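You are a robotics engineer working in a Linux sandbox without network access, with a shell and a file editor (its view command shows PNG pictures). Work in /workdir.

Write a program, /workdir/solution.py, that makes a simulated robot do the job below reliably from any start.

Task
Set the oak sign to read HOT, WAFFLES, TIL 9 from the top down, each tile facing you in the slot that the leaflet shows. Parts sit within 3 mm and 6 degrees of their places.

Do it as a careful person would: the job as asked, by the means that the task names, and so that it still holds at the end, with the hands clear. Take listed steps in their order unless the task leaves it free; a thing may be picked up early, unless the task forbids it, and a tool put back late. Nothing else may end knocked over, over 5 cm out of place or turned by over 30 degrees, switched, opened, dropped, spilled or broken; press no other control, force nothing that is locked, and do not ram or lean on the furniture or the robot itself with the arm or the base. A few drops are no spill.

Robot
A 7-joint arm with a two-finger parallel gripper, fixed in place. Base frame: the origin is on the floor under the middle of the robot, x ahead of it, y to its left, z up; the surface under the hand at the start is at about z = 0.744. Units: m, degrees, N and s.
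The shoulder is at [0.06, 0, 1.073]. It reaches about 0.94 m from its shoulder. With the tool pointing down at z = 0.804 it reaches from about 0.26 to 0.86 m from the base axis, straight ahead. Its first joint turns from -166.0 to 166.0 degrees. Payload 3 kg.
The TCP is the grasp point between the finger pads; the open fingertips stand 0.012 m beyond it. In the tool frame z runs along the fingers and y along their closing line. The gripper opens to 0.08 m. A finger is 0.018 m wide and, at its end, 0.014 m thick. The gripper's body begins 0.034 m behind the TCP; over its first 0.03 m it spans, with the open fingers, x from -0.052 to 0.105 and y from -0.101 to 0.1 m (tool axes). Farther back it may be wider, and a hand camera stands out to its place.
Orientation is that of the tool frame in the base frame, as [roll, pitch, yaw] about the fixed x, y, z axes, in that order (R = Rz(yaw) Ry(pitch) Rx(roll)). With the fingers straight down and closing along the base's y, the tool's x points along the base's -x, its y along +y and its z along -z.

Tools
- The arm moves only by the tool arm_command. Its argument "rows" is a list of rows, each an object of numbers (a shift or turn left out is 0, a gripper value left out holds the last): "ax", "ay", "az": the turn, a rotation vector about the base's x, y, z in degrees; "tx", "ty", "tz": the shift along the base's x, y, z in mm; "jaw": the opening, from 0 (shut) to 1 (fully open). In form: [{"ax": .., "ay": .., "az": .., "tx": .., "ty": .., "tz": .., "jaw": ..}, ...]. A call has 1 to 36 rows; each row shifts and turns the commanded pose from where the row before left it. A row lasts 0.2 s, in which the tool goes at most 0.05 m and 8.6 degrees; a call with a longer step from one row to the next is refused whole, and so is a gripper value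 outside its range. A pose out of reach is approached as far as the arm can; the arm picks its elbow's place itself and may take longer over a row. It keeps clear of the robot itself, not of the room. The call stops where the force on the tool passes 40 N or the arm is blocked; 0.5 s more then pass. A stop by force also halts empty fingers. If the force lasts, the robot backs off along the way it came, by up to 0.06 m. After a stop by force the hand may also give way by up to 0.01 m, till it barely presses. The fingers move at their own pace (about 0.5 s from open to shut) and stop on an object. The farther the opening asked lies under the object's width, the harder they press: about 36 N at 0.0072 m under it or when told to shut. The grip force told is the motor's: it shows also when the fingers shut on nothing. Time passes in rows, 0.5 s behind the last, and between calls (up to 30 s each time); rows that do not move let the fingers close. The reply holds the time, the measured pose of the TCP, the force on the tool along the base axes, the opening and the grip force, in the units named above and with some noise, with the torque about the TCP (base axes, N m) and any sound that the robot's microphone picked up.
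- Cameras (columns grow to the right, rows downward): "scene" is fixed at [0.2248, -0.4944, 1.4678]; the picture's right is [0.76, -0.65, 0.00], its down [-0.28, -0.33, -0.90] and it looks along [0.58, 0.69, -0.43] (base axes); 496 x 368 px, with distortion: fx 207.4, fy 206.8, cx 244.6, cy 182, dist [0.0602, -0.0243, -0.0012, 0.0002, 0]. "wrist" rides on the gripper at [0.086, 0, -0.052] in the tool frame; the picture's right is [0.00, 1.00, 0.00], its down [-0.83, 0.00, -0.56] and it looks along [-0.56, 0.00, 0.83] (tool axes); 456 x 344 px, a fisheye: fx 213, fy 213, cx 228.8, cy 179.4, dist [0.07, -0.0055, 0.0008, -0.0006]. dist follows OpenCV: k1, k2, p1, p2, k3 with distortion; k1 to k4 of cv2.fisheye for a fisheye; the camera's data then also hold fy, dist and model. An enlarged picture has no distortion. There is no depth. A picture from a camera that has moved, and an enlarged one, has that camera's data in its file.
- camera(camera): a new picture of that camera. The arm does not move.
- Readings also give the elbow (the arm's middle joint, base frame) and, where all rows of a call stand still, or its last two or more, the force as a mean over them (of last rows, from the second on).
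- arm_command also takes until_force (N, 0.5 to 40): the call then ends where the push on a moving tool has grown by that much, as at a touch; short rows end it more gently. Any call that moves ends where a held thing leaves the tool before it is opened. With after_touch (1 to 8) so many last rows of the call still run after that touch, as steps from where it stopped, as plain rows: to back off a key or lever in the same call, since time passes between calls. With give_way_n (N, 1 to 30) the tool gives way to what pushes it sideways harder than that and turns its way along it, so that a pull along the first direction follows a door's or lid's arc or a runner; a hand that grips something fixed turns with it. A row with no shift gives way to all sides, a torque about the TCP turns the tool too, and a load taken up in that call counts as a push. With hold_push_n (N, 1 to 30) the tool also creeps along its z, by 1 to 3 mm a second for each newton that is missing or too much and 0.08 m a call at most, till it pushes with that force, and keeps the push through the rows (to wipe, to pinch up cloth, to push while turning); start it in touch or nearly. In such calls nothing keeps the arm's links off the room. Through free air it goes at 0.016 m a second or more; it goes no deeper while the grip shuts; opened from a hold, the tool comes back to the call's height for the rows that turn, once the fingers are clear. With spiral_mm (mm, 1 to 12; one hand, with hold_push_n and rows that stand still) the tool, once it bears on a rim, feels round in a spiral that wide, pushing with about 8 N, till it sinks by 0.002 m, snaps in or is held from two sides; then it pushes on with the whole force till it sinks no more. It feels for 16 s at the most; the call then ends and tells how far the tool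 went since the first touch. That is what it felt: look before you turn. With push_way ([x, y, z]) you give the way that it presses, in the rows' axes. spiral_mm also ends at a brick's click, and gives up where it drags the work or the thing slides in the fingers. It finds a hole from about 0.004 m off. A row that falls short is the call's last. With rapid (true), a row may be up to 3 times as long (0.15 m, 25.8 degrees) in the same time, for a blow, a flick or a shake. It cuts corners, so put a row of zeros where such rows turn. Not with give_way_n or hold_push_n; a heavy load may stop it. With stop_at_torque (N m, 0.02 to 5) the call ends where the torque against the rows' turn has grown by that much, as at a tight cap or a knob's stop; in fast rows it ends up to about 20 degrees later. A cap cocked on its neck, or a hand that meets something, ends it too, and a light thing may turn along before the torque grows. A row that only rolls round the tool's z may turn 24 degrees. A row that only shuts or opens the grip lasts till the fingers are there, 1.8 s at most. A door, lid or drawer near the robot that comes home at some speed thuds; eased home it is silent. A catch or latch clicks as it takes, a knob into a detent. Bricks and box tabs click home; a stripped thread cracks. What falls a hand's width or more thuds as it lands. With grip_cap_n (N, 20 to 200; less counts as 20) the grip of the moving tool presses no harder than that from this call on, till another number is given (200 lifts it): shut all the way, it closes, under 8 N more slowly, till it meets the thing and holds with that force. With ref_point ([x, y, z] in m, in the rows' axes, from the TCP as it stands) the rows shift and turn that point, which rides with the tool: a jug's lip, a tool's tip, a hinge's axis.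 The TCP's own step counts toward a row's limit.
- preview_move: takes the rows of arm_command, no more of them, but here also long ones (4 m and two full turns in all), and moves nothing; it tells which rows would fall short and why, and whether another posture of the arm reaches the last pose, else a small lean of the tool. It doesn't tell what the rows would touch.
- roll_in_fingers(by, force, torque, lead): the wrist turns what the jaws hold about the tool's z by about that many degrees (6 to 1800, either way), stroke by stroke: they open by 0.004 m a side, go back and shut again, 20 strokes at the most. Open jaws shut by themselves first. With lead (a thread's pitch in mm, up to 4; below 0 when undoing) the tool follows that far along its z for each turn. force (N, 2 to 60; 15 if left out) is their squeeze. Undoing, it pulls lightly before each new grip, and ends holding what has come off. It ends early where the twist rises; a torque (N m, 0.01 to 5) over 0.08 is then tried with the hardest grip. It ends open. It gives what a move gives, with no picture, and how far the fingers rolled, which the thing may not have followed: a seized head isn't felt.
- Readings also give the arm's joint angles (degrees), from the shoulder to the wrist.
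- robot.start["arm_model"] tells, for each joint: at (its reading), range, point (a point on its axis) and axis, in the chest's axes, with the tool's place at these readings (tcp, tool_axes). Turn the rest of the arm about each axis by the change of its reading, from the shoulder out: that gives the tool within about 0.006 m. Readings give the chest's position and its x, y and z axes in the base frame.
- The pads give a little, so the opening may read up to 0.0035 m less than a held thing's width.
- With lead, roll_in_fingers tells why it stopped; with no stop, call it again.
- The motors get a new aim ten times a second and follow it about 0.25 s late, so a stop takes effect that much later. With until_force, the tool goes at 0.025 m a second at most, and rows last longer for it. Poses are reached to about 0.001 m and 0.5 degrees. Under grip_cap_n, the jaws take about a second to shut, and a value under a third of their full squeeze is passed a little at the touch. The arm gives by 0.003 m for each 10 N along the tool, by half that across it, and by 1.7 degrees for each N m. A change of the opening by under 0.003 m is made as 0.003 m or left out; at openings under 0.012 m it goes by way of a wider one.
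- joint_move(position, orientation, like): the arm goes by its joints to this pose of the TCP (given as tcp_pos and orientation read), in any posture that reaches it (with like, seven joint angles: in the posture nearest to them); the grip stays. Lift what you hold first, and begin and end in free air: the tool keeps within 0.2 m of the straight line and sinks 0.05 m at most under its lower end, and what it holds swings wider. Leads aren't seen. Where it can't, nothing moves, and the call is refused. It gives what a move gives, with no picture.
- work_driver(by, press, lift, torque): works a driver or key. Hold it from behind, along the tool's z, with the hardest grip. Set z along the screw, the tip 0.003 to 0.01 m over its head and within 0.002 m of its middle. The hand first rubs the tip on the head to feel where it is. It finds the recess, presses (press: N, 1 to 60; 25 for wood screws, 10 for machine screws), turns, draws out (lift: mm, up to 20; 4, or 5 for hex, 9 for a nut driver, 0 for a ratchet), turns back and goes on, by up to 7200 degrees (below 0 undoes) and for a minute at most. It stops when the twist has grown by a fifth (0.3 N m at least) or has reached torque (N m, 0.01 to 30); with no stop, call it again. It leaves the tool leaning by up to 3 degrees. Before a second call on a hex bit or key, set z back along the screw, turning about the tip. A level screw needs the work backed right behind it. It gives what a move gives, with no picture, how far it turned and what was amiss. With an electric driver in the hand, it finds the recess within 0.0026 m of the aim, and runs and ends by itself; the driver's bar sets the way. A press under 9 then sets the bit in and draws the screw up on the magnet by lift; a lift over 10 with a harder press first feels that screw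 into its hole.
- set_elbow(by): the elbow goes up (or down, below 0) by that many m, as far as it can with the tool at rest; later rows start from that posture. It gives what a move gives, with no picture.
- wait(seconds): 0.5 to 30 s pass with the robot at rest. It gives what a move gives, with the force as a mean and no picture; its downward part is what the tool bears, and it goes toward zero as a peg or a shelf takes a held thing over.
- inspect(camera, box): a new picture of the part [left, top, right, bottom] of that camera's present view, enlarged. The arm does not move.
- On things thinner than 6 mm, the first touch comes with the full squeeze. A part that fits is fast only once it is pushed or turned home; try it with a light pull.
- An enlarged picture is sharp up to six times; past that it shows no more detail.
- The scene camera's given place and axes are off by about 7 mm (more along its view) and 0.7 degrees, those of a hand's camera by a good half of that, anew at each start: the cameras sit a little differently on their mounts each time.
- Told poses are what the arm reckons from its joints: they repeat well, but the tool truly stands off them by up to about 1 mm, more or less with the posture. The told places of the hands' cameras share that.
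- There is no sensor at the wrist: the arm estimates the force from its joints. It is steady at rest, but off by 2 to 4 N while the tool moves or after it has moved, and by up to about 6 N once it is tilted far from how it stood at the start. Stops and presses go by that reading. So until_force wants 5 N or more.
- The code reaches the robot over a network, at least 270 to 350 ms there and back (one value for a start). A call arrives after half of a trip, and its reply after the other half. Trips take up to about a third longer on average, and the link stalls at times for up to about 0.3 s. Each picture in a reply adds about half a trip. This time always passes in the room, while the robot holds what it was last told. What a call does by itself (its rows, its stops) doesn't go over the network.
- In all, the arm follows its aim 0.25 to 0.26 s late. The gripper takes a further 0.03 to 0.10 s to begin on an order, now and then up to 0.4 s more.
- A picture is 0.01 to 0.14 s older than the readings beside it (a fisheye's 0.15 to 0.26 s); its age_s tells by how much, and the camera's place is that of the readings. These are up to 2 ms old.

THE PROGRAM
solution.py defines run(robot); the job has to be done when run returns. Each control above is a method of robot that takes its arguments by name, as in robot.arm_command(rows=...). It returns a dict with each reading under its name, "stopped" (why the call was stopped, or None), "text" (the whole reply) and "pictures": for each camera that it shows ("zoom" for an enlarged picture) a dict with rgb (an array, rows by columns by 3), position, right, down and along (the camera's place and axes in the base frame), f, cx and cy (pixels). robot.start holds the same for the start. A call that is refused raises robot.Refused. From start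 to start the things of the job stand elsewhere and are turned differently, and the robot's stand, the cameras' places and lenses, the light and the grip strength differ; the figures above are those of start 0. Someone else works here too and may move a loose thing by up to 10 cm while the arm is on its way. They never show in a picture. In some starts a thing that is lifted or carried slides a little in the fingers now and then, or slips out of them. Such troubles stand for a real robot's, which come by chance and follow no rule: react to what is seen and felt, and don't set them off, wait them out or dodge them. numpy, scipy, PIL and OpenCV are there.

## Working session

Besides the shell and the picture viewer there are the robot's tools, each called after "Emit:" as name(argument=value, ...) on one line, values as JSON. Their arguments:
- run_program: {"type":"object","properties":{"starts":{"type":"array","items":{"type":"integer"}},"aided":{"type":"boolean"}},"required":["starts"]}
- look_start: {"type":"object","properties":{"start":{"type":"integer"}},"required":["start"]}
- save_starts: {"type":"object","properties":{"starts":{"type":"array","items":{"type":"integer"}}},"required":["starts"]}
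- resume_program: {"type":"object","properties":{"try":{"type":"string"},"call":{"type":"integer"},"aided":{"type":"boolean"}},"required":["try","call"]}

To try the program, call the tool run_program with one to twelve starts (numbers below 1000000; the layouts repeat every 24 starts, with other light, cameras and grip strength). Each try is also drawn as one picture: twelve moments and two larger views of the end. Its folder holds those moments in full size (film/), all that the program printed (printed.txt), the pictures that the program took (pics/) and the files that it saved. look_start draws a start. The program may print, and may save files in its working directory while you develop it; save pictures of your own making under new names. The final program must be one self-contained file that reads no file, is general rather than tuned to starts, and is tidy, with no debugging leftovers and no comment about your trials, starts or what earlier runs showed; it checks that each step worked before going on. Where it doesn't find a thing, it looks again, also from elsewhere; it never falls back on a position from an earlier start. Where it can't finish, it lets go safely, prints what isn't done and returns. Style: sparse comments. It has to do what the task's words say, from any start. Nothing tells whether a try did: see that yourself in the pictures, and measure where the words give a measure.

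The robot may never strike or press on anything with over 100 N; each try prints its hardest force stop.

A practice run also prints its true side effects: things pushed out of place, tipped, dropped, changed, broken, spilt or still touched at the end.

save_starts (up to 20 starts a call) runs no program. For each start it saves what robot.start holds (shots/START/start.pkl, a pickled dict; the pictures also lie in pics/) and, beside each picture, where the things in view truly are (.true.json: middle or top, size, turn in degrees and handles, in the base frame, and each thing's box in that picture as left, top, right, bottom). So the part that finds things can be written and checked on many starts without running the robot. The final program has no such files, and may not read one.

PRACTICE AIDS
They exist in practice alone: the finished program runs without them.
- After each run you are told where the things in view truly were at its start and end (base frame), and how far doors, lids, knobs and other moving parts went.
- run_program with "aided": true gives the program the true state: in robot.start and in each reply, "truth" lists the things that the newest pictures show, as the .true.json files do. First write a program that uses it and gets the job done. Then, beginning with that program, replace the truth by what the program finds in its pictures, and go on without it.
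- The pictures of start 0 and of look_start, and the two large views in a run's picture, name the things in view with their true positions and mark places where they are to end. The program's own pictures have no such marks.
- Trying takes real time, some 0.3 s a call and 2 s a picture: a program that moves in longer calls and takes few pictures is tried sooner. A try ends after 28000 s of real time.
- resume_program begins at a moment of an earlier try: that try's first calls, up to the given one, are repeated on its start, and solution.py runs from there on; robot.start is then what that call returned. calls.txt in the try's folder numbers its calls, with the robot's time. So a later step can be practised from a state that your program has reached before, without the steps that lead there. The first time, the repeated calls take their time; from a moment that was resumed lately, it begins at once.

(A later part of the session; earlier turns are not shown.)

```bash
cd /workdir && cat src/b_vision.py
```

```text
# ---------------------------------------------------------------- pictures

class View:
    """A picture and its camera."""

    def __init__(self, picture, tool=None, opening=FULL_OPENING):
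        self.picture, self.tool, self.opening = picture, tool, opening
        self.camera = shift(*picture["position"])
        axes = np.c_[picture["right"], picture["down"], picture["along"]]
        self.camera[:3, :3] = Rotation.from_matrix(axes).as_matrix()
        self.rgb = cv2.GaussianBlur(np.asarray(picture["rgb"], np.float32), (0, 0), 0.7)
        red, green, blue = np.moveaxis(self.rgb, 2, 0)
        self.light = 0.5 * red + 0.4 * green + 0.1 * blue
        self.yellow = np.minimum(red, green) - blue
        self.held = Boxes()

    @property
    def eye(self):
        return self.camera[:3, 3]

    def pixels(self, points):
        """Where points, given in the camera's frame, lie in the picture."""
        p = self.picture
        ahead = points[..., 2:] > 0.02
        ray = points[..., :2] / np.where(ahead, points[..., 2:], 1)
        r = np.maximum(norm(ray, axis=-1, keepdims=True), 1e-9)
        if p.get("model") == "fisheye":
            angle = np.arctan(r)
            ray = ray / r * angle * np.polyval([*p["dist"][::-1], 1], angle ** 2)
        elif "dist" in p:
            ray = ray * np.polyval([p["dist"][1], p["dist"][0], 1], np.minimum(r, 1.7) ** 2)
        return np.where(ahead, ray * [p["f"], p.get("fy", p["f"])] + [p["cx"] - 0.5, p["cy"] - 0.5], -99.0)

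    def project(self, points):
        return self.pixels(apply(inv(self.camera), points))

    def frames(self, pixels, border=3):
        size = np.array(self.light.shape[::-1])
        inside = ((pixels >= border) & (pixels < size - 1 - border)).all(-1)
        if self.picture.get("model") == "fisheye":
            inside &= norm(pixels - size / 2, axis=-1) < 0.5 * size[0]
        return inside

    def hand(self):
        return Boxes() if self.tool is None else (PALM + fingers(self.opening).grown(0.001) + self.held).at(self.tool)

    def shows(self, points, others=Boxes()):
        shown = self.frames(self.project(points))
        shown[shown] = ~(self.hand() + others).hide(self.eye, points[shown])
        return shown

    def wood(self):
        """1 on wood, 0 off it, and undecided on what is as dark as a tile."""
        tint = self.yellow / (self.light + 15)
        middle = np.median(self.light)
        wood = np.clip((tint - np.median(tint[(self.light > middle) & (tint < 0.15)]) - 0.08) / 0.08, 0, 1)
        return np.where(self.light < 0.45 * middle, np.maximum(wood, 0.5), wood)

    def shade(self, points, table):
        """How light the points look against the given points of the table's top; wood counts as light."""
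        pixels, table = self.project(points), self.project(table)
        light, yellow = (np.median(sample(image, table) if len(table) else image) for image in (self.light, self.yellow))
        shade = sample(self.light, pixels) / light
        return np.float32(np.minimum(shade + 3 * np.maximum((sample(self.yellow, pixels) - shade * yellow) / light - 0.1, 0), 1))

    def contrast(self):
        shade = np.log(self.light + 15)
        return np.clip(shade - cv2.GaussianBlur(shade, (0, 0), 14), -0.25, 0.25)


def sample(image, pixels):
    return map_coordinates(image, [pixels[..., 1], pixels[..., 0]], order=1, mode="nearest")


def sweep(views, feature, layers, middle, span, yaws, others=Boxes(), step=0.007):
    """Best places on the table for a pattern, given as (height, points, weights) for each layer."""
    rim = int(max(norm(points, axis=1).max() for _, points, _ in layers) / step) + 2
    half = int(span / step)
    ground = square(step * (half + rim), step) + middle
    images = [feature(view) for view in views]
    maps = []
    for height, _, _ in layers:
        points = ground + [0, 0, height]
        total, seen = 0.0, 0.3
        for view, image in zip(views, images):
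            shown = view.shows(points[::2, ::2], others).repeat(2, 0).repeat(2, 1)[:len(ground), :len(ground)]
            total, seen = total + shown * sample(image, view.project(points)), seen + shown
        maps.append(np.float32(total / seen))
    scores = np.zeros((len(yaws), 2 * half + 1, 2 * half + 1), np.float32)
    for score, yaw in zip(scores, yaws):
        for image, (_, points, weights) in zip(maps, layers):
            cells = np.rint(points @ turn("z", yaw)[:2, :2].T / step).astype(int) + rim
            for (i, j), weight in zip(cells, np.float32(weights)):
                score += weight * image[i:i + len(score), j:j + len(score)]
    places = []
    for _ in range(6):
        k, i, j = np.unravel_index(scores.argmax(), scores.shape)
        places.append(level(*ground[i + rim, j + rim], yaws[k]))
        scores[abs(wrap(yaws - yaws[k])) < 14, max(i - 4, 0):i + 5, max(j - 4, 0):j + 5] = -np.inf
    return places


def likely_places(holder, views, middle, span, others=Boxes()):
    layers = []
    for frame, half in zip(holder.body.frames, holder.body.halves):
        grid = np.mgrid[-0.2:0.2:0.01, -0.2:0.2:0.01].reshape(2, -1).T + 0.005
        beyond = (abs(grid) - half[:2]).max(1)
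        inner, ring = (beyond < -0.002) & (beyond > -0.035), (beyond > 0.002) & (beyond < 0.023)
        weights = inner / inner.sum() - ring / ring.sum()
        layers.append((2 * half[2] - 0.005, grid[inner | ring] + frame[:2, 3], weights[inner | ring]))
    return sweep(views, View.wood, layers, middle, span, np.arange(0, holder.symmetry, 4.0), others)


# ---------------------------------------------------------------- fitting edges
# An edge point is a row: place (3), tangent (3), way to the brighter side (3), and how it is told:
# 0 by light, 1 by colour, 0.5 by both.

def edge(a, b, brighter, by_colour=0, spacing=0.004):
    a, b = np.asarray(a, float), np.asarray(b, float)
    count = max(3, int(norm(b - a) / spacing))
    points = a + np.linspace(0, 1, count + 2)[1:-1, None] * (b - a)
    return np.c_[points, np.tile([*unit(b - a), *brighter, by_colour], (count, 1))]


def outline(boxes, eye, wooden=False, spacing=0.004):
    """Silhouette of the boxes; those that are not wooden are dark and have rounded edges."""
    rounding = 0.0 if wooden else 0.001
    edges = [np.zeros((0, 10))]
    for frame, half, seen_from in zip(boxes.frames, boxes.halves - rounding, boxes.local(eye)):
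        for k, side_i, side_j in product(range(3), (-1, 1), (-1, 1)):
            i, j = (k + 1) % 3, (k + 2) % 3
            if (side_i * seen_from[i] > half[i]) == (side_j * seen_from[j] > half[j]):
                continue
            corner = side_i * half[i] * frame[:3, i] + side_j * half[j] * frame[:3, j]
            out = unit(np.cross(frame[:3, k], frame[:3, 3] + corner - eye))
            out *= np.sign(out @ corner)
            middle, along = frame[:3, 3] + corner + rounding * out, half[k] * frame[:3, k]
            edges.append(edge(middle - along, middle + along, -out if wooden else out, wooden, spacing))
    return np.concatenate(edges)


def slot_edges(mouths):
    x, y = SLOT_HALF
    one = np.concatenate([e for s in (-1, 1) for e in (edge((-x, s * y, 0), (x, s * y, 0), (0, s, 0)),
                                                      edge((s * x, -y, 0), (s * x, y, 0), (s, 0, 0)))])
    return np.concatenate([one[:0]] + [one + np.r_[mouth, np.zeros(7)] for mouth in mouths])


def against_backdrop(edges, eye, boxes, side):
    """The edge points that have none of the boxes before or behind them on one side."""
    beside = edges[:, :3] + side * 0.0012 * edges[:, 6:9]
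    return edges[~boxes.hide(eye, eye + 5 * (beside - eye))]


def holder_edges(holder, pose, view, others):
    eye = apply(inv(pose), view.eye)
    tiles = holder.tile_boxes()
    rim = against_backdrop(outline(holder.body, eye, wooden=True, spacing=0.007), eye, holder.body, -1)
    empty = [mouth for slot, mouth in enumerate(holder.mouths) if slot not in holder.tiles]
    wooden = np.r_[rim, slot_edges(empty)]
    dark = against_backdrop(outline(tiles, eye), eye, tiles, 1)
    edges = np.r_[wooden[~tiles.grown(0.001).hide(eye, wooden[:, :3])], dark[~holder.body.grown(0.0015).hide(eye, dark[:, :3])]]
    return edges[view.shows(apply(pose, edges[:, :3]), others + holder.body.grown(-0.0005).at(pose))]


def find_edges(view, relative, edges, reach):
    """For each edge point: the matching pixel within reach along its normal, the normal, and whether there is one."""
    points = edges[:, :3]
    pixels = view.pixels(apply(relative, points))
    normal = unit(view.pixels(apply(relative, points + 1e-4 * edges[:, 3:6])) - pixels)[:, ::-1] * [-1, 1]
    normal *= np.sign(dot(view.pixels(apply(relative, points + 1e-4 * edges[:, 6:9])) - pixels, normal))[:, None]
    steps = np.arange(-reach - 1.5, reach + 1.6, 0.5)
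    line = pixels[:, None] + steps[:, None] * normal[:, None]
    light = sample(view.light, line)
    profile = (edges[:, 9:] < 1) * light + (edges[:, 9:] > 0) * 1.5 * sample(view.yellow, line)
    slope = profile[:, 4:] - profile[:, :-4]
    strength = (slope / (light[:, 2:-2] + 20))[:, 1:-1]
    peak = (slope[:, 1:-1] >= slope[:, :-2]) & (slope[:, 1:-1] > slope[:, 2:]) & (strength > 0.07)
    merit = peak * np.sqrt(abs(strength)) * np.exp(-0.7 * (steps[3:-3] / reach) ** 2)
    rows, best = np.arange(len(edges)), merit.argmax(1)
    before, at, after = (slope[rows, best + k] for k in range(3))
    offset = steps[3:-3][best] + 0.25 * np.clip((after - before) / np.maximum(2 * at - before - after, 1e-6), -1, 1)
    return pixels + offset[:, None] * normal, normal, peak.any(1)


@dataclass
class Fit:
    values: np.ndarray
    share: float  # of the expected edge points, those that were found in place
    count: int


def fit_edges(parts, spread, reaches, start=None):
    """Adjusts values until the parts, each (view, edges(values), pose in the camera(values)), match their pictures."""
    spread = np.array(spread, float)
    values = np.zeros(len(spread)) if start is None else np.array(start, float)
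    for stage, reach in enumerate(reaches):
        if stage % 2 == 0:
            edges = [edges_at(values) for _, edges_at, _ in parts]
        found = [find_edges(view, place(values), e, reach) for (view, _, place), e in zip(parts, edges)]
        exists = np.concatenate([f[2] for f in found])
        trust = exists * np.where(np.concatenate(edges)[:, 9] == 1, 1.0 if reach > 4 else 0.3, 1.0)

        def misses(v):
            return np.concatenate([dot(view.pixels(apply(place(v), e[:, :3])) - pixels, normal)
                                   for (view, _, place), e, (pixels, normal, _) in zip(parts, edges, found)])

        miss = misses(values)
        slopes = np.stack([(misses(values + 1e-3 * d) - miss) / 1e-3 for d in np.diag(spread)], axis=1)
        change = np.zeros(len(spread))
        for scale in reach * np.array([1, 0.5, 0.3, 0.2, 0.2]):
            weighted = slopes.T * (trust / (1 + ((miss + slopes @ change) / scale) ** 2))
            firmness = weighted @ slopes + np.eye(len(spread))
            change = -np.linalg.solve(firmness, weighted @ miss + values / spread)
        values = values + change * spread
    good = exists & (abs(misses(values)) < 1.2)
    return Fit(values, good.sum() / max(len(good), 1), good.sum())


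def fit_holder(holder, guess, views, others=Boxes(), height_doubt=0.001, reaches=(10, 7, 5, 3, 2)):
    def part(view):
        return (view, lambda v: holder_edges(holder, guess @ level(*v), view, others),
                lambda v: inv(view.camera) @ guess @ level(*v))

    fit = fit_edges([part(view) for view in views], (0.02, 0.02, height_doubt, 10), reaches)
    return guess @ level(*fit.values), fit


def pad_edges(opening):
    y = opening / 2
    one = np.concatenate([edge((0.00875, y + 0.002, 0.0098), (0.00875, y + 0.007, 0.0098), (0, 0, 1), spacing=0.0004),
                          edge((0.00875, y + 0.0095, -0.004), (0.00875, y + 0.0095, 0.008), (0, 1, 0), spacing=0.0004),
                          edge((0.007, y + 0.0086, -0.0053), (-0.007, y + 0.0086, -0.0053), (0, 1, 0), spacing=0.0004),
                          edge((-0.00875, y + 0.0015, -0.0053), (-0.00875, y + 0.007, -0.0053), (0, 0, -1), spacing=0.0004)])
    return np.r_[one, one * [1, -1, 1, 1, -1, 1, 1, -1, 1, 1]]


def fit_mount(mount, stand, views):
    """Finds how the camera sits on the hand, from the finger pads and the stand as the views show them."""
    def seated(v):
        return mount @ shift(*v[:3]) @ turn("xyz", np.r_[v, 0, 0, 0][3:6])

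    def pads(view):
        return view, lambda v: pad_edges(view.opening), lambda v: inv(seated(v))

    def slots(view):
        return (view, lambda v: holder_edges(stand, pose, view, Boxes()),
                lambda v: inv(view.tool @ seated(v)) @ pose @ level(*v[6:]))

    tries = [fit_edges([pads(view) for view in views], [0.005] * 3, (10, 6, 3, 2), start)
             for start in product((-0.005, 0, 0.005), (-0.005, 0, 0.005), (-0.004, 0.004))]
    mount = seated(max(tries, key=lambda fit: fit.share).values)
    for view in views:
        view.camera = view.tool @ mount
    pose, _ = fit_holder(stand, stand.pose, views, height_doubt=0.02)
    fit = fit_edges([part(view) for view in views for part in (pads, slots)],
                    [0.003] * 3 + [0.5] * 3 + [0.01] * 3 + [3], (5, 3, 2, 2))
    return seated(fit.values), pose @ level(*fit.values[6:]), fit


# ---------------------------------------------------------------- a loose tile

TILE_POINTS = np.array([(x, 0, z) for x in np.linspace(-0.016, 0.016, 5) for z in np.linspace(0.003, 0.056, 8)
                        if z > TAB or abs(x) < 0.013]) - TILE_MIDDLE[:3, 3]


def fit_tile(guess, views, spread, solid=Boxes(), dark=Boxes(), pivot=TILE_MIDDLE, reaches=(8, 5, 3, 2)):
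    """Fits a tile's outline where nothing solid hides it and nothing dark stands behind it."""
    def pose(v):
        return guess @ pivot @ shift(*v[:3]) @ turn("xyz", v[3:]) @ inv(pivot)

    def edges(view, v):
        eye = apply(inv(pose(v)), view.eye)
        rim = against_backdrop(outline(TILE, eye, spacing=0.001), eye, TILE + dark.at(inv(pose(v))), 1)
        rim[:, 9] = 0.5
        return rim[view.shows(apply(pose(v), rim[:, :3]), solid)]

    fit = fit_edges([(view, partial(edges, view), lambda v, view=view: inv(view.camera) @ pose(v)) for view in views],
                    spread, reaches)
    return pose(fit.values), fit


def fit_slip(guess, view, may_turn):
    """The pose of a tile held by its faces, from the ends of the plain side that it turns to the camera; or None."""
    x = 0.0188 * np.sign(apply(inv(guess), view.eye)[0])
    heights = np.arange(-0.025, 0.08, 0.00025)
    strip = np.stack(np.broadcast_arrays(x, np.linspace(-0.002, 0.002, 15)[:, None], heights), -1)
    light = np.log(sample(view.light, view.project(apply(guess, strip))).mean(0) + 10)
    ridge = gaussian_filter1d(light, 1.3) - gaussian_filter1d(light, 5)
    marks = heights[(ridge > 0.035) & (ridge >= np.roll(ridge, 1)) & (ridge > np.roll(ridge, -1))]
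    ends = np.r_[marks[marks > 0.034][:1], marks[marks < 0.034][-1:]]
    if len(ends) < 2:
        return None
    seen = view.project(apply(guess, [(x, 0, z) for z in ends]))
    pivot = shift(*apply(inv(guess) @ view.tool, [0, 0, 0.005]))

    def pose(v):
        return guess @ pivot @ turn("y", v[1] * may_turn) @ shift(z=v[0] / 1000) @ inv(pivot)

    def misses(v):
        return (view.project(apply(pose(v), [(x, 0, TILE_HEIGHT), (x, 0, TAB)])) - seen)[:1 + may_turn, 1]

    return pose(least_squares(misses, [0.1, 0.1], bounds=(-30, 30)).x)


def bare_table(view, middle, ground, dark):
    points = square(0.25, 0.015).reshape(-1, 3) + [*middle[:2], ground.top(np.zeros(3)) + 0.004]
    return points[view.shows(points, ground.grown(0.003) + dark)]


def dark_spots(views, middle, span, ground, dark):
    """Dark patches of a tile's size on the ground, the likeliest first."""
    points = square(span, 0.005) + middle
    points[..., 2] = ground.top(points) + 0.005
    total, seen = 0.0, 0.3
    for view in views:
        shown = view.shows(points, ground + dark.grown(0.002))
        shade = view.shade(points, bare_table(view, middle, ground, dark))
        shade = cv2.morphologyEx(np.where(shown, shade, np.float32(0.9)), cv2.MORPH_OPEN, np.ones((3, 3)))
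        backdrop = cv2.morphologyEx(shade, cv2.MORPH_CLOSE, np.ones((17, 17)))
        total, seen = total + shown * np.clip((np.minimum(backdrop - 0.15, 0.75) - shade) / 0.2, 0, 1), seen + shown
    darkness = np.float32(total / seen)
    score = cv2.GaussianBlur(darkness, (0, 0), 2.5) - cv2.GaussianBlur(darkness, (0, 0), 12)
    score -= 0.7 * norm((points - middle)[..., :2], axis=-1) * score
    spots = []
    while len(spots) < 3 and score.max() > 0.12:
        spots.append(points[np.unravel_index(score.argmax(), score.shape)])
        score[norm((points - spots[-1])[..., :2], axis=-1) < 0.06] = 0
    return spots


def tile_matcher(view, spot, ground, dark):
    """A function that tells how well tiles with their middles at given poses cover what is dark round the spot."""
    distance, ahead = norm(spot - view.eye), unit(spot - view.eye)
    frame = shift(*view.eye)
    across = unit(np.cross(view.camera[:3, 1], ahead))
    frame[:3, :3] = np.c_[across, np.cross(ahead, across), ahead]
    patch = apply(frame, square(0.09, 0.001) + [0, 0, distance])
    shade = view.shade(patch, bare_table(view, spot, ground, dark))
    shade = cv2.morphologyEx(shade, cv2.MORPH_OPEN, cv2.getStructuringElement(cv2.MORPH_ELLIPSE, (9, 9)))
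    telling = view.shows(patch) & np.isinf(dark.grown(0.002).first_hit(view.eye, patch))
    evidence = cv2.GaussianBlur(telling * np.clip((0.68 - shade) / 0.12, -1, 1), (0, 0), 2)
    depth = distance * ground.first_hit(view.eye, patch)

    def match(poses, points):
        local = apply(inv(frame), points)
        cells = tuple(np.moveaxis(np.clip(1000 * distance * local[..., :2] / local[..., 2:] + 90.5, 0, 180).astype(int), -1, 0))
        return (evidence[cells] * (local[..., 2] < depth[cells] + 0.01)).mean(1) * (abs(poses[:, :3, 1] @ ahead) + 0.2)

    return match


def find_tile(views, spot, ground, dark):
    """The pose, however it lies or leans, of a tile near the spot, and the share of its outline that is seen."""
    matchers = [tile_matcher(view, spot, ground, dark) for view in views]
    random = np.random.default_rng(0)

    def scores(poses):
        points = TILE_POINTS @ poses[:, :3, :3].transpose(0, 2, 1) + poses[:, None, :3, 3]
        height = points[..., 2] - ground.top(points)
        unlikely = 60 * np.clip(0.002 - height, 0, 0.01).mean(1) + 10 * np.maximum(height.min(1) - 0.008, 0)
        return np.mean([match(poses, points) for match in matchers], axis=0) - unlikely

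    def shaken(poses, size):
        change = shifts(random.normal(0, size, (len(poses), 3)))
        change[:, :3, :3] = Rotation.from_rotvec(random.normal(0, 45 * size, (len(poses), 3))).as_matrix()
        return poses @ change

    poses = shifts(spot + random.normal([0, 0, 0.012], 0.014, (4000, 3)))
    poses[:, :3, :3] = Rotation.from_quat(random.normal(size=(4000, 4))).as_matrix()
    poses[:1000, :3, :3] = Rotation.from_euler("xz", [(90, yaw) for yaw in random.uniform(0, 360, 1000)], degrees=True).as_matrix()
    poses[:1000, 2, 3] = ground.top(poses[:1000, :3, 3]) + TILE_THICK / 2
    first = scores(poses)
    poses = poses[np.r_[np.argsort(-first[:1000])[:10], 1000 + np.argsort(-first[1000:])[:40]]]
    for size in np.geomspace(0.005, 0.0007, 12):
        family = np.concatenate([poses, shaken(np.tile(poses, (24, 1, 1)), size)])
        poses = family.reshape(25, -1, 4, 4)[scores(family).reshape(25, -1).argmax(0), range(len(poses))]
    guesses = []
    for pose in poses[np.argsort(-scores(poses))]:
        twins = (pose, pose @ turn("z", 180))
        if len(guesses) < 8 and all(apart(twin, other, 0.03) > 0.006 for twin, other in product(twins, guesses)):
            guesses += [pose, pose @ turn("y", 180) @ shift(z=0.003)]
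    solid = ground.grown(-0.002)
    fits = [fit_tile(guess @ inv(TILE_MIDDLE), views, [0.004] * 3 + [8] * 3, solid, dark) for guess in guesses]
    cover = scores(np.array([pose @ TILE_MIDDLE for pose, _ in fits]))
    pose, fit = fits[np.argmax(cover + [fit.share for _, fit in fits])]
    middle = (pose @ TILE_MIDDLE)[:3, 3]
    lying = ground.top(middle) + TILE_THICK / 2
    if abs(pose[2, 1]) > 0.995 and abs(middle[2] - lying) < 0.003:
        flat = level(*middle[:2], lying, bearing(pose[:3, 2]) + 90) @ turn("x", 90) @ inv(TILE_MIDDLE)
        pose, fit = fit_tile(flat, views, [0.002, 1e-5, 0.002, 0.01, 3, 0.01], solid, dark, reaches=(4, 3, 2))
    return pose, fit.share * (fit.count > 80) * (cover.max() > 0.15)


# ---------------------------------------------------------------- print: the leaflet and the letters

def leaflet_print():
    """Points on the sheet and how light they are."""
    sheet = np.ones((298, 420), np.float32)
    patches = [(0.7, -66, 66, 139, 180), (0.7, 72, 193, 159, 208), (0.65, -190, -75, 28, 82), (0.55, -195, -17, 275, 293),
               (0.55, 71, 198, 121, 135), (0.65, -198, -72, 120, 138), (0.6, -93, 80, 246, 267), (0.75, 85, 198, 256, 268),
               (0.3, -32, 35, 190, 217), (0.3, 82, 182, 197, 217), (0.4, -174, -100, 50, 68), (0.2, 76, 199, 34, 89),
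               (0.2, -189, -132, 168, 220), (0.2, -132, -76, 161, 214), (0.2, -54, 3, 43, 97), (0.2, 3, 60, 36, 91)]
    for shade, left, right, bottom, top in patches:
        sheet[bottom:top, 210 + left:210 + right] = shade
    rows, columns = np.mgrid[9:298:14, 7:420:14]
    points = np.stack([columns - 210, rows, 0 * rows], -1) / 1000
    return apply(SHEET, points), cv2.GaussianBlur(sheet, (0, 0), 3)[rows, columns]


def correlation(a, b):
    a, b = a - a.mean(), b - b.mean()
    return (a * b).sum() / max(norm(a) * norm(b), 1e-9)


def fit_leaflet(views, middle, span):
    """The leaflet's pose and how well its print matches in the best view."""
    points, shades = leaflet_print()
    layers = [(row[0, 2], row[:, :2], shade - shades.mean()) for row, shade in zip(points, shades)]
    points, shades = points.reshape(-1, 3), shades.ravel()
    images = [np.log(cv2.GaussianBlur(view.light, (0, 0), 1.5) + 15) for view in views]
    best = None, 0.0
    for guess in sweep(views, View.contrast, layers, middle, span, np.arange(0, 360, 5.0), step=0.01):
        usable = []
        for view, image in zip(views, images):
            shown = view.shows(apply(guess, points))
            if shown.mean() > 0.45 and unit(apply(inv(guess @ SHEET @ shift(y=0.15)), view.eye))[2] > 0.2:
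                usable.append((view, image, shown))

        def matches(v):
            placed = apply(guess @ level(v[0] / 100, v[1] / 100, 0, 2 * v[2]), points)
            return np.array([correlation(sample(image, view.project(placed[shown])), shades[shown])
                             for view, image, shown in usable])

        if usable:
            v = minimize(lambda v: -(matches(v) ** 3).sum(), np.zeros(3), method="Nelder-Mead",
                         options={"initial_simplex": np.r_[np.eye(3), -np.ones((1, 3)) / 2], "xatol": 0.03, "fatol": 0.01}).x
            if matches(v).max() > best[1]:
                best = guess @ level(v[0] / 100, v[1] / 100, 0, 2 * v[2]), matches(v).max()
    return best


def draw_glyphs():
    """Each character as a picture of two pixels to the millimetre, from strokes about its middle."""
    def arc(x, y, rx, ry, start, end):
        angles = np.radians(np.linspace(start, end, 20))
        return list(zip(x + rx * np.cos(angles), y + ry * np.sin(angles)))

    six = [arc(0, -6, 7, 7, 0, 360), [(-7, -5), (-5, 4), (3, 13.5)]]
    strokes = {
        "A": [[(-12, -15), (0, 14), (12, -15)], [(-7, -6), (7, -6)]],
        "E": [[(8, 13), (-6, 13), (-6, -13), (8, -13)], [(-6, 0), (7, 0)]],
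        "F": [[(7, 13), (-6, 13), (-6, -15)], [(-6, 0), (6, 0)]],
        "H": [[(-10, -15), (-10, 15)], [(10, -15), (10, 15)], [(-10, 0), (10, 0)]],
        "I": [[(0, -15), (0, 15)]],
        "L": [[(-6, 15), (-6, -13), (8, -13)]],
        "M": [[(-12, -15), (-12, 15), (0, -2), (12, 15), (12, -15)]],
        "O": [arc(0, 0, 13, 13, 0, 360)],
        "P": [[(-7, -15), (-7, 13)] + arc(1, 6.5, 6.5, 6.5, 90, -90) + [(-7, 0)]],
        "S": [arc(0.5, 7, 7, 6, 40, 240) + arc(-0.5, -7, 7, 6, 60, -145)],
        "T": [[(-11, 13), (11, 13)], [(0, 13), (0, -15)]],
        "W": [[(-13, 15), (-6.5, -12), (0, 13), (6.5, -12), (13, 15)]],
        "6": six,
        "9": [[(-x, -y) for x, y in line] for line in six],
    }
    glyphs = {}
    for letter, lines in strokes.items():
        image = np.zeros((76, 64), np.uint8)
        cv2.polylines(image, [np.int32(np.array(line) * [2, -2] + [32, 38]) for line in lines], False, 255, 9)
        image[:7] = image[-7:] = 0
        glyphs[letter] = cv2.GaussianBlur(np.float32(image), (0, 0), 1.8)
    return glyphs


GLYPHS = draw_glyphs()
FACE = np.stack(np.meshgrid(np.arange(-38, 38) / 2000, [-TILE_THICK / 2], 0.036 - np.arange(-45, 45) / 2000), -1)[0].transpose(1, 0, 2)
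FACE_CORNERS = np.array([(x, -0.0045, z) for x in (-0.013, 0, 0.013) for z in (0.022, 0.05)])


def shows_face(view, pose, others):
    turned_to_eye = unit(apply(inv(pose), view.eye) - FACE.mean((0, 1)))[1] < -0.25
    return turned_to_eye and view.shows(apply(pose, FACE_CORNERS), others).all()


def read_face(view, pose, others):
    """How much the front of a tile at this pose looks like each character; empty if it is not in sight."""
    if not shows_face(view, pose, others):
        return {}
    face = sample(view.light - np.maximum(view.yellow, 0), view.project(apply(pose, FACE)))
    dark, bright = np.percentile(face[14:-14, 10:-10], (20, 92))
    printed = np.clip((bright + 10) / (dark + 10) - 1, 0, 0.5) / 0.5
    return {letter: printed * cv2.matchTemplate(np.float32(face), glyph, cv2.TM_CCOEFF_NORMED).max()
            for letter, glyph in GLYPHS.items()}
```

```bash
cd /workdir && cat src/c_arm.py src/d_scene.py
```

```text
# ---------------------------------------------------------------- the arm

ROW_KEYS = ("tx", "ty", "tz", "ax", "ay", "az")
ZOOM = 130  # half the side of an enlarged picture, in pixels


def eased(path):
    """Poses along a fine path, a row apart, that start and stop gently."""
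    steps = [difference(a, b) for a, b in zip(path, path[1:])]
    lengths = np.cumsum([0] + [max(norm(move) / 0.042, norm(rotation) / 7.7, 1e-9) for move, rotation in steps])
    rows = np.arange(int(lengths[-1]) + 3)
    paces = np.cumsum(np.minimum(np.minimum(rows, rows[::-1]) + 1, 3))
    places = np.interp(paces[:-1] / paces[-1] * lengths[-1], lengths, range(len(path)))
    return [path[0], *(blend(path[int(k)], path[int(k) + 1], k % 1) for k in places), path[-1]]


class Arm:
    def __init__(self, robot):
        self.robot = robot
        self.note(robot.start)
        self.aim = self.pose
        self.lens = View(robot.start["pictures"]["wrist"], self.pose)
        self.told_mount = self.mount = inv(self.pose) @ self.lens.camera
        self.held = None  # pose of the held tile in the tool's frame

    def note(self, reply):
        self.reading, self.opening = reply, reply["width"]
        self.pose = shift(*reply["tcp_pos"]) @ turn("xyz", reply["orientation"])
        self.force = np.array(reply["ft_force"])

    def load(self):
        return Boxes() if self.held is None else TILE.at(self.held)

    def follow(self, path, step=0.045, rest=0, opening=None, **options):
        """Goes straight from pose to pose; False if it was stopped."""
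        rows = []
        for goal in path:
            move, rotation = difference(self.aim, goal)
            count = int(np.ceil(max(norm(move) / step, norm(rotation) / 8, 0.1)))
            rows += [dict(zip(ROW_KEYS, (np.r_[1000 * move, rotation] / count).tolist())) for _ in range(count)]
            self.aim = goal
        rows += [{"tz": 0} for _ in range(rest)]
        if opening is not None:
            rows[0]["jaw"] = opening / FULL_OPENING
        for first in range(0, len(rows), 36):
            self.note(self.robot.arm_command(rows=rows[first:first + 36], **options))
            if self.reading["stopped"]:
                break
        arrived = not self.reading["stopped"]
        self.aim = blend(self.aim, self.pose, 0.3 if arrived and apart(self.aim, self.pose) < 0.003 else 1)
        if self.held is not None and self.opening < 0.003:
            self.held = None
            raise Trouble("a tile slipped out of the fingers")
        return arrived

    def move(self, path, **options):
        if not self.follow(path, **options):
            raise Trouble(f"the arm was {self.reading['stopped'].split(';')[0]}")

    def rise(self, height):
        """Goes up, at first slowly and straight."""
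        low = [shift(z=z) @ self.aim for z in (0.005, 0.011, 0.018) if z < height]
        self.move([*low, *within_reach(shift(z=height) @ self.aim)])

    def grip(self, opening):
        self.follow([], rest=1, opening=opening)

    def route(self, goal, obstacles, lowest, opening):
        """The lowest clear way up, round and down to the goal."""
        shape = hand(self.opening) + fingers(opening or self.opening) + self.load()
        a, b = polar(self.aim), polar(goal)
        for height, inmost in product(np.arange(lowest, lowest + 0.35, 0.015), (1.0, 0.6)):
            ends = np.array([a, b])
            ends[:, 2] = np.maximum(ends[:, 2], height)
            fine = np.linspace(*ends, 81)
            fine[:, 1] -= np.maximum(fine[:, 1] - inmost, 0) * np.sin(np.linspace(0, np.pi, 81))
            path = within_reach(from_polar(fine))
            if all(clearance(path[::skip], shape, obstacles, leeway=4).min() >= 0.015 for skip in (10, 1)):
                return [*eased(path), goal]
        raise Trouble("there is no clear way for the arm")

    def travel(self, goal, obstacles, lowest, opening=None):
        path = self.route(goal, obstacles, lowest, opening)
        if opening is not None and opening > self.opening + 0.01:
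            self.move(path[:1])
        self.move(path, rest=1, opening=opening)

    def raise_elbow(self, in_free_air):
        """Brings the elbow back over the arm if it has drifted to one side."""
        joints = np.array(self.reading["joint angles"])
        if abs(joints[2]) < 35 and norm(self.reading["elbow"] - Posture(self.pose[None]).elbow[0]) < 0.05:
            return
        like = [float(azimuth(self.pose[:3, 3])), *(joints * [0, 1, 0, 1, 0, 1, 1])[1:].tolist()]
        by_joints = partial(self.robot.joint_move, position=self.reading["tcp_pos"],
                            orientation=self.reading["orientation"], like=like)
        for way in [by_joints] * in_free_air + [partial(self.robot.set_elbow, by=0.1)]:
            with suppress(self.robot.Refused):
                self.note(way())
                break
        self.aim = self.pose

    def look(self, at=None, zoom=ZOOM):
        """A picture from the hand: the whole of it, or enlarged round a point."""
        if at is None:
            view = View(self.robot.camera(camera="wrist")["pictures"]["wrist"])
        else:
            middle = self.lens.pixels(apply(inv(self.pose @ self.mount), at))
            x, y = np.clip(middle, zoom, np.array(self.lens.light.shape[::-1]) - zoom).astype(int).tolist()
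            view = View(self.robot.inspect(camera="wrist", box=[x - zoom, y - zoom, x + zoom, y + zoom])["pictures"]["zoom"])
        view.tool, view.opening, view.held = view.camera @ inv(self.told_mount), self.opening, self.load().grown(0.001)
        view.camera = view.tool @ self.mount
        return view


# ---------------------------------------------------------------- finding things

OVERVIEW = 1.13  # a height of the tool that clears everything on the table
ROUGH_TABLE = 0.744
PICK_OPENING = 0.022


class Scene:
    """Where things are, and the looking that it takes to know."""

    def __init__(self, arm):
        self.arm, self.stand, self.racks, self.leaflet = arm, new_stand(), [], None
        self.table = ROUGH_TABLE
        self.on_table = [arm.pose[:3, 3]]  # more points that the table is known to reach under

    @property
    def holders(self):
        return [holder for holder in [self.stand, *self.racks] if holder.pose is not None]

    def table_box(self):
        return Boxes.spanning((-2, 2, -2, 2, 0, self.table))

    def leaflet_boxes(self):
        return Boxes() if self.leaflet is None else LEAFLET.at(self.leaflet).grown(0.008)

    def around(self, holder=None):
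        """Everything on the table but this holder, with a margin."""
        return sum((other.boxes().at(other.pose).grown(0.004) for other in self.holders if other is not holder),
                   self.leaflet_boxes())

    def obstacles(self, holder=None, without=None):
        boxes = self.around(holder) + self.table_box()
        return boxes if holder is None else boxes + holder.boxes(without).at(holder.pose)

    def ground(self):
        """What a tile may lie on."""
        return sum((holder.body.at(holder.pose) for holder in self.holders), self.table_box())

    def dark(self):
        """What a tile cannot be made out against."""
        return sum((holder.tile_boxes().at(holder.pose) for holder in self.holders), self.leaflet_boxes())

    def inside_table(self, points):
        """How far points lie inside the part of the table that the things on it span."""
        feet = sum((holder.body.at(holder.home) for holder in self.holders), LEAFLET.at(self.leaflet))
        sides = ConvexHull(np.r_[feet.corners(), self.on_table][:, :2]).equations
        return -(points[..., :2] @ sides[:, :2].T + sides[:, 2]).max(-1)

    def go(self, goal, opening=None):
        """Travels to the goal: well above the work when empty, and low with a tile."""
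        arm, empty = self.arm, self.arm.held is None
        lowest = min(goal[2, 3], arm.aim[2, 3])
        if empty and apart(goal, arm.aim) > 0.2:
            lowest = max(lowest, self.table + 0.175)
        arm.travel(goal, self.obstacles(), lowest, opening)
        arm.raise_elbow(empty and bool(clearance(goal, hand(arm.opening), self.obstacles())[0] > 0.025))

    def go_over(self, point, height, spin):
        """Takes the hand over a point, as little above the given height as it can."""
        for extra in np.arange(0, 0.3, 0.03):
            goal = within_reach(from_polar([azimuth(point), max(radius(point), 0.36), height + extra, spin, 0, 0]))[0]
            if clearance(goal, hand(self.arm.opening) + self.arm.load(), self.obstacles())[0] > 0.02:
                break
        self.go(goal)

    def best_fit(self, holder, views, middle, span, height_doubt=0.0005):
        """The pose of a holder near the middle that fits one of the hand's views best, and how sure it is."""
        others = self.around(holder)

        def best_of(guesses):
            fits = [fit_holder(holder, guess, [view], others, height_doubt) for guess, view in product(guesses, views)
                    if view.tool is not None and view.shows(apply(guess, holder.mouths)).mean() > 0.6]
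            return max(((fit.share * fit.count / (fit.count + 50), pose) for pose, fit in fits),
                       key=lambda found: found[0], default=(-1.0, guesses[0]))

        _, pose = best_of(likely_places(holder, views, middle, span, others) + [holder.pose] * (holder.pose is not None))
        sure, pose = best_of([pose, *holder.look_alikes(pose)])
        return pose, sure

    def survey(self):
        arm, stand = self.arm, self.stand
        views = [View(arm.robot.start["pictures"]["scene"])]
        middle = np.array([0.4, 0.1, self.table])
        heading = azimuth(likely_places(stand, [views[0], arm.lens], middle, 0.8)[0][:3, 3])
        for offset in (0, 30, -30, 60, -60, 95, -95):
            for turned, reach, spin in ((-22, 0.55, -180), (22, 0.55, -180), (0, 0.68, -90), (0, 0.68, -10)):
                goal = from_polar([np.clip(heading + offset + turned, -120, 120), reach, OVERVIEW, spin, 0, 0])[0]
                arm.travel(goal, self.obstacles(), OVERVIEW, FULL_OPENING)
                views.append(arm.look())
            if stand.pose is None:
                pose, sure = self.best_fit(stand, views[-4:], middle, 0.8, height_doubt=0.01)
                if sure < 0.75:
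                    continue
                stand.pose, self.table = pose, pose[2, 3]
            if not self.find_leaflet(views[-4:]) or not (stand.home is not None or self.calibrate()):
                continue
            for view in views[1:]:
                view.camera = view.tool @ arm.mount
            self.find_leaflet(views[1:])
            while len(self.racks) < 2 and self.find_rack(views):
                pass
            if len(self.racks) == 2:
                return
        raise Trouble("the stand, the leaflet and both racks were not all found")

    def find_leaflet(self, views):
        middle, span = (self.stand.pose, 0.75) if self.leaflet is None else (self.leaflet, 0.15)
        pose, match = fit_leaflet(views, np.r_[middle[:2, 3], self.table], span)
        if match > 0.7:
            self.leaflet = pose
        return self.leaflet is not None

    def calibrate(self):
        arm, stand = self.arm, self.stand
        views = []
        for spin in (-10, -95, -180):
            self.go_over(stand.pose[:3, 3], self.table + 0.21, spin)
            views.append(arm.look(apply(arm.pose, [0, 0, 0.06]), zoom=138))
        mount, pose, fit = fit_mount(arm.mount, stand, views)
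        if fit.share < 0.8:
            stand.pose = None
            return False
        arm.mount, stand.pose, stand.home, self.table = mount, pose, pose, pose[2, 3]
        return True

    def find_rack(self, views):
        rack = new_rack()
        pose, sure = self.best_fit(rack, views, self.stand.pose[:3, 3], 0.65)
        if sure > 0.55:
            rack.pose = rack.home = pose
            self.racks.append(rack)
        return rack in self.racks

    def check(self, holder, at):
        """Looks at a point of the holder and brings its pose up to date; gives the view if it stood as known."""
        view = self.arm.look(apply(holder.pose, at))
        guess = shift(z=self.table - holder.pose[2, 3]) @ holder.pose
        pose, fit = fit_holder(holder, guess, [view], self.around(holder), 0.0001)
        if fit.share > 0.55 and fit.count > 30 and apart(pose, guess) < 0.006:
            holder.pose = pose
            self.read(holder, view)
            return view
        self.find_again(holder)
        if apart(guess, holder.pose) > 0.03:  # someone else has put it there
            holder.home = holder.pose @ inv(guess) @ holder.home
        return None

    def find_again(self, holder):
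        middle = holder.pose[:3, 3]
        views = []
        for spin in (polar(self.arm.aim)[3], -90, -180, 0, -270):
            self.go_over(middle, self.table + (0.33 if views else 0.25), spin)
            views.append(self.arm.look())
            pose, sure = self.best_fit(holder, views, middle, 0.2)
            if sure > (0.65 if len(views) == 1 else 0.55):
                holder.pose = pose
                return
        raise Trouble(f"the {holder.name} was not found again")

    def read(self, holder, view):
        for (slot, tile), facing in product(holder.tiles.items(), FACINGS):
            tile.note(facing, read_face(view, holder.pose @ holder.seat(slot, facing), self.obstacles(holder, slot)))

    def viewpoint(self, holder, faces, used):
        """A tool pose, unlike those used, that shows as many of the faces (slot, facing) as well as can be."""
        arm = self.arm
        poses = np.array([holder.pose @ holder.seat(*face) for face in faces])
        middle = poses[:, :3, 3].mean(0)
        steps = np.arange(-0.15, 0.16, 0.05)
        grid = np.array(list(product(azimuth(middle) + np.degrees(steps / radius(middle)), radius(middle) + steps,
                                     middle[2] + np.array([0.1, 0.15, 0.21]), range(-270, 1, 45), [0], (0, -25))))
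        tools = within_reach(from_polar(grid))
        cameras = tools @ arm.mount
        rays = (poses @ [0, -0.004, 0.036, 1])[:, :3] - cameras[:, None, :3, 3]
        slant = dot(unit(rays), poses[:, :3, 1])
        quality = np.minimum(slant, 0.55) * np.minimum(0.22 / norm(rays, axis=-1), 1)
        quality *= (slant > 0.28) & arm.lens.frames(arm.lens.pixels(rays @ cameras[:, :3, :3]), 45)
        effort = (abs(grid - polar(arm.aim)) * [0.001, 0.1, 0.1, 0.0004, 0, 0]).sum(1) - 0.003 * grid[:, 5]
        best, most = None, -np.inf
        obstacles, solid = self.obstacles(), self.obstacles(holder)
        corners = np.array([apply(pose, FACE_CORNERS) for pose in poses])
        for k in np.argsort(effort - quality.sum(1)):
            if quality[k].sum() - effort[k] <= most:
                break
            if quality[k].any() and all(apart(tools[k], pose) > 0.04 for pose in used):
                hidden = (solid + (PALM + fingers(PICK_OPENING).grown(0.003)).at(tools[k])).hide(cameras[k, :3, 3], corners)
                gain = quality[k] @ ~hidden.any(1)
                if gain > max(0, most + effort[k]) and clearance(tools[k], hand(PICK_OPENING), obstacles)[0] > 0.015:
                    best, most = tools[k], gain - effort[k]
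        return best

    def read_tiles(self, holder, facings=None):
        """Reads the unread tiles that can be seen. Unless told, takes them to face the same way as the others."""
        used = []
        for _ in range(6):
            sides = facings or {tile.facing for tile in holder.tiles.values() if tile.letter != "?"} or FACINGS
            holder.tiles = {slot: tile for slot, tile in holder.tiles.items()
                            if tile.letter != "?" or not all(map(tile.is_blank, sides))}
            faces = [(slot, side) for (slot, tile), side in product(holder.tiles.items(), sides)
                     if tile.letter == "?" and not tile.is_blank(side)]
            goal = self.viewpoint(holder, faces, used) if faces else None
            if goal is None:
                break
            self.go(goal, PICK_OPENING)
            if self.check(holder, holder.mouths[[slot for slot, _ in faces]].mean(0) + [0, 0, 0.02]):
                used.append(goal)

    def stands_in(self, holder, slot, views):
        """Whether a tile stands all the way down in this slot: by the height of its letter, else by its outline."""
        seats = [holder.pose @ holder.seat(slot, facing) for facing in FACINGS]
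        matches = [max(max(read_face(view, seat @ shift(z=height), self.obstacles(holder, slot)).values(), default=0)
                       for view, seat in product(views, seats)) for height in (-0.001, 0.0065, 0.0135)]
        if max(matches) > 0.75:
            return np.argmax(matches) == 0
        dark = sum((other.tile_boxes(slot if other is holder else None).at(other.pose) for other in self.holders), Boxes())
        pose, fit = fit_tile(seats[0], views, [0.0005, 0.0003, 0.0003, 0.7, 1.5, 1], self.ground().grown(0.001) + dark,
                             dark, shift(z=0.006), (4, 3, 2))
        return fit.share > 0.55 and is_seated(pose, seats[0])

    def unseated(self, holder, faces):
        """Looks at tiles from the front, each given as (slot, facing); gives those that do not stand in their slots."""
        doubts, used = dict.fromkeys(faces, 0), []
        for _ in range(len(faces) + 2):
            faces = [face for face, count in doubts.items() if count < 2]
            goal = self.viewpoint(holder, faces, used) if faces else None
            if goal is None:
                break
            self.go(goal, PICK_OPENING)
            view = self.check(holder, holder.mouths[[slot for slot, _ in faces]].mean(0) + [0, 0, 0.02])
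            if view is None:
                continue
            used.append(goal)
            for slot, facing in faces:
                if shows_face(view, holder.pose @ holder.seat(slot, facing), self.obstacles(holder, slot)):
                    doubts[slot, facing] += 1
                    if self.stands_in(holder, slot, [view]):
                        del doubts[slot, facing]
        return [slot for (slot, _), count in doubts.items() if count]

    def views_of(self, spot, count, avoid=()):
        """Looks at a spot from places as far apart as can be."""
        arm = self.arm
        steps = np.arange(-0.12, 0.13, 0.06)
        grid = np.array(list(product(azimuth(spot) + np.degrees(steps / radius(spot)), radius(spot) + steps,
                                     spot[2] + np.array([0.1, 0.15, 0.2, 0.28]), range(-270, 1, 45), [0], [0])))
        tools = within_reach(from_polar(grid))
        cameras = tools @ arm.mount
        rays = spot - cameras[:, :3, 3]
        framed = norm(arm.lens.pixels((rays[:, None] @ cameras[:, :3, :3])[:, 0]) - arm.lens.pixels(np.array([0, -0.15, 1])), axis=1) < 75
        usable = np.flatnonzero(framed)[clearance(tools[framed], hand(FULL_OPENING), self.obstacles()) > 0.015]
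        patch, solid = square(0.02, 0.02).reshape(-1, 3) + spot, self.ground() + self.dark()
        patch[:, 2] = np.maximum(spot[2], self.ground().top(patch) + 0.007)
        worth = np.array([1 - solid.hide(cameras[k, :3, 3], patch).mean() - 2 * norm(rays[k]) for k in usable])
        views, ways = [], [unit(spot - view.eye) for view in avoid]
        for _ in range(count * (len(usable) > 0)):
            fresh = np.min([np.full(len(usable), 0.7)] + [norm(unit(rays[usable]) - way, axis=1) for way in ways], axis=0)
            k = usable[np.argmax(worth + fresh - 0.0005 * abs(grid[usable, 3] - polar(arm.aim)[3]))]
            self.go(tools[k], FULL_OPENING)
            views.append(arm.look(spot))
            ways.append(unit(rays[k]))
        return views

    def spots_near(self, near):
        """Looks round, ever more widely, and gives the spots where a loose tile may lie."""
        views, last = [], polar(self.arm.aim)[3]
        for aside, inward, span in ((0, 0, 0.25), (14, 0.1, 0.45), (-14, 0.1, 0.45), (0, 0.25, 0.45)):
            over = from_polar([azimuth(near) + aside, radius(near) - inward, 0, 0, 0, 0])[0, :3, 3]
            for last in sorted((-220, -120, -20), key=lambda spin: abs(spin - last)):
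                self.go_over(over, self.table + 0.3, last)
                views.append(self.arm.look())
            for holder in self.holders:
                pose, fit = fit_holder(holder, holder.pose, views[-3:], self.around(holder), 0.0001)
                if fit.share > 0.6 and fit.count > 200 and apart(pose, holder.pose) > 0.002:
                    holder.pose = pose
            yield from dark_spots(views, near, span, self.ground(), self.dark())

    def empty_slots(self, near):
        return [(holder, slot) for holder in self.holders for slot, mouth in enumerate(apply(holder.pose, holder.mouths))
                if slot not in holder.tiles and norm((mouth - near)[:2]) < 0.04]

    def find_loose_tile(self, last_seen):
        """The pose of a tile that is in none of the known places, or None."""
        first = [] if last_seen is None else [last_seen]
        tried, likeliest, most = [], None, 0.55
        for spot in chain(first, self.spots_near([*first, self.arm.pose[:3, 3]][0])):
            earlier = [view for other, views in tried if norm(spot - other) < 0.03 for view in views]
            views = self.views_of(spot, 3, earlier) if len(earlier) <= 3 and radius(spot) < 1.0 else []
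            if not views:
                continue
            tried.append((spot, views))
            for holder, slot in self.empty_slots(spot):
                if self.stands_in(holder, slot, views):
                    return holder.pose @ holder.seat(slot)
            pose, share = find_tile(views + earlier, spot, self.ground(), self.dark())
            if share > 0.7:
                return pose
            if share > most:
                likeliest, most = pose, share
        return likeliest
```

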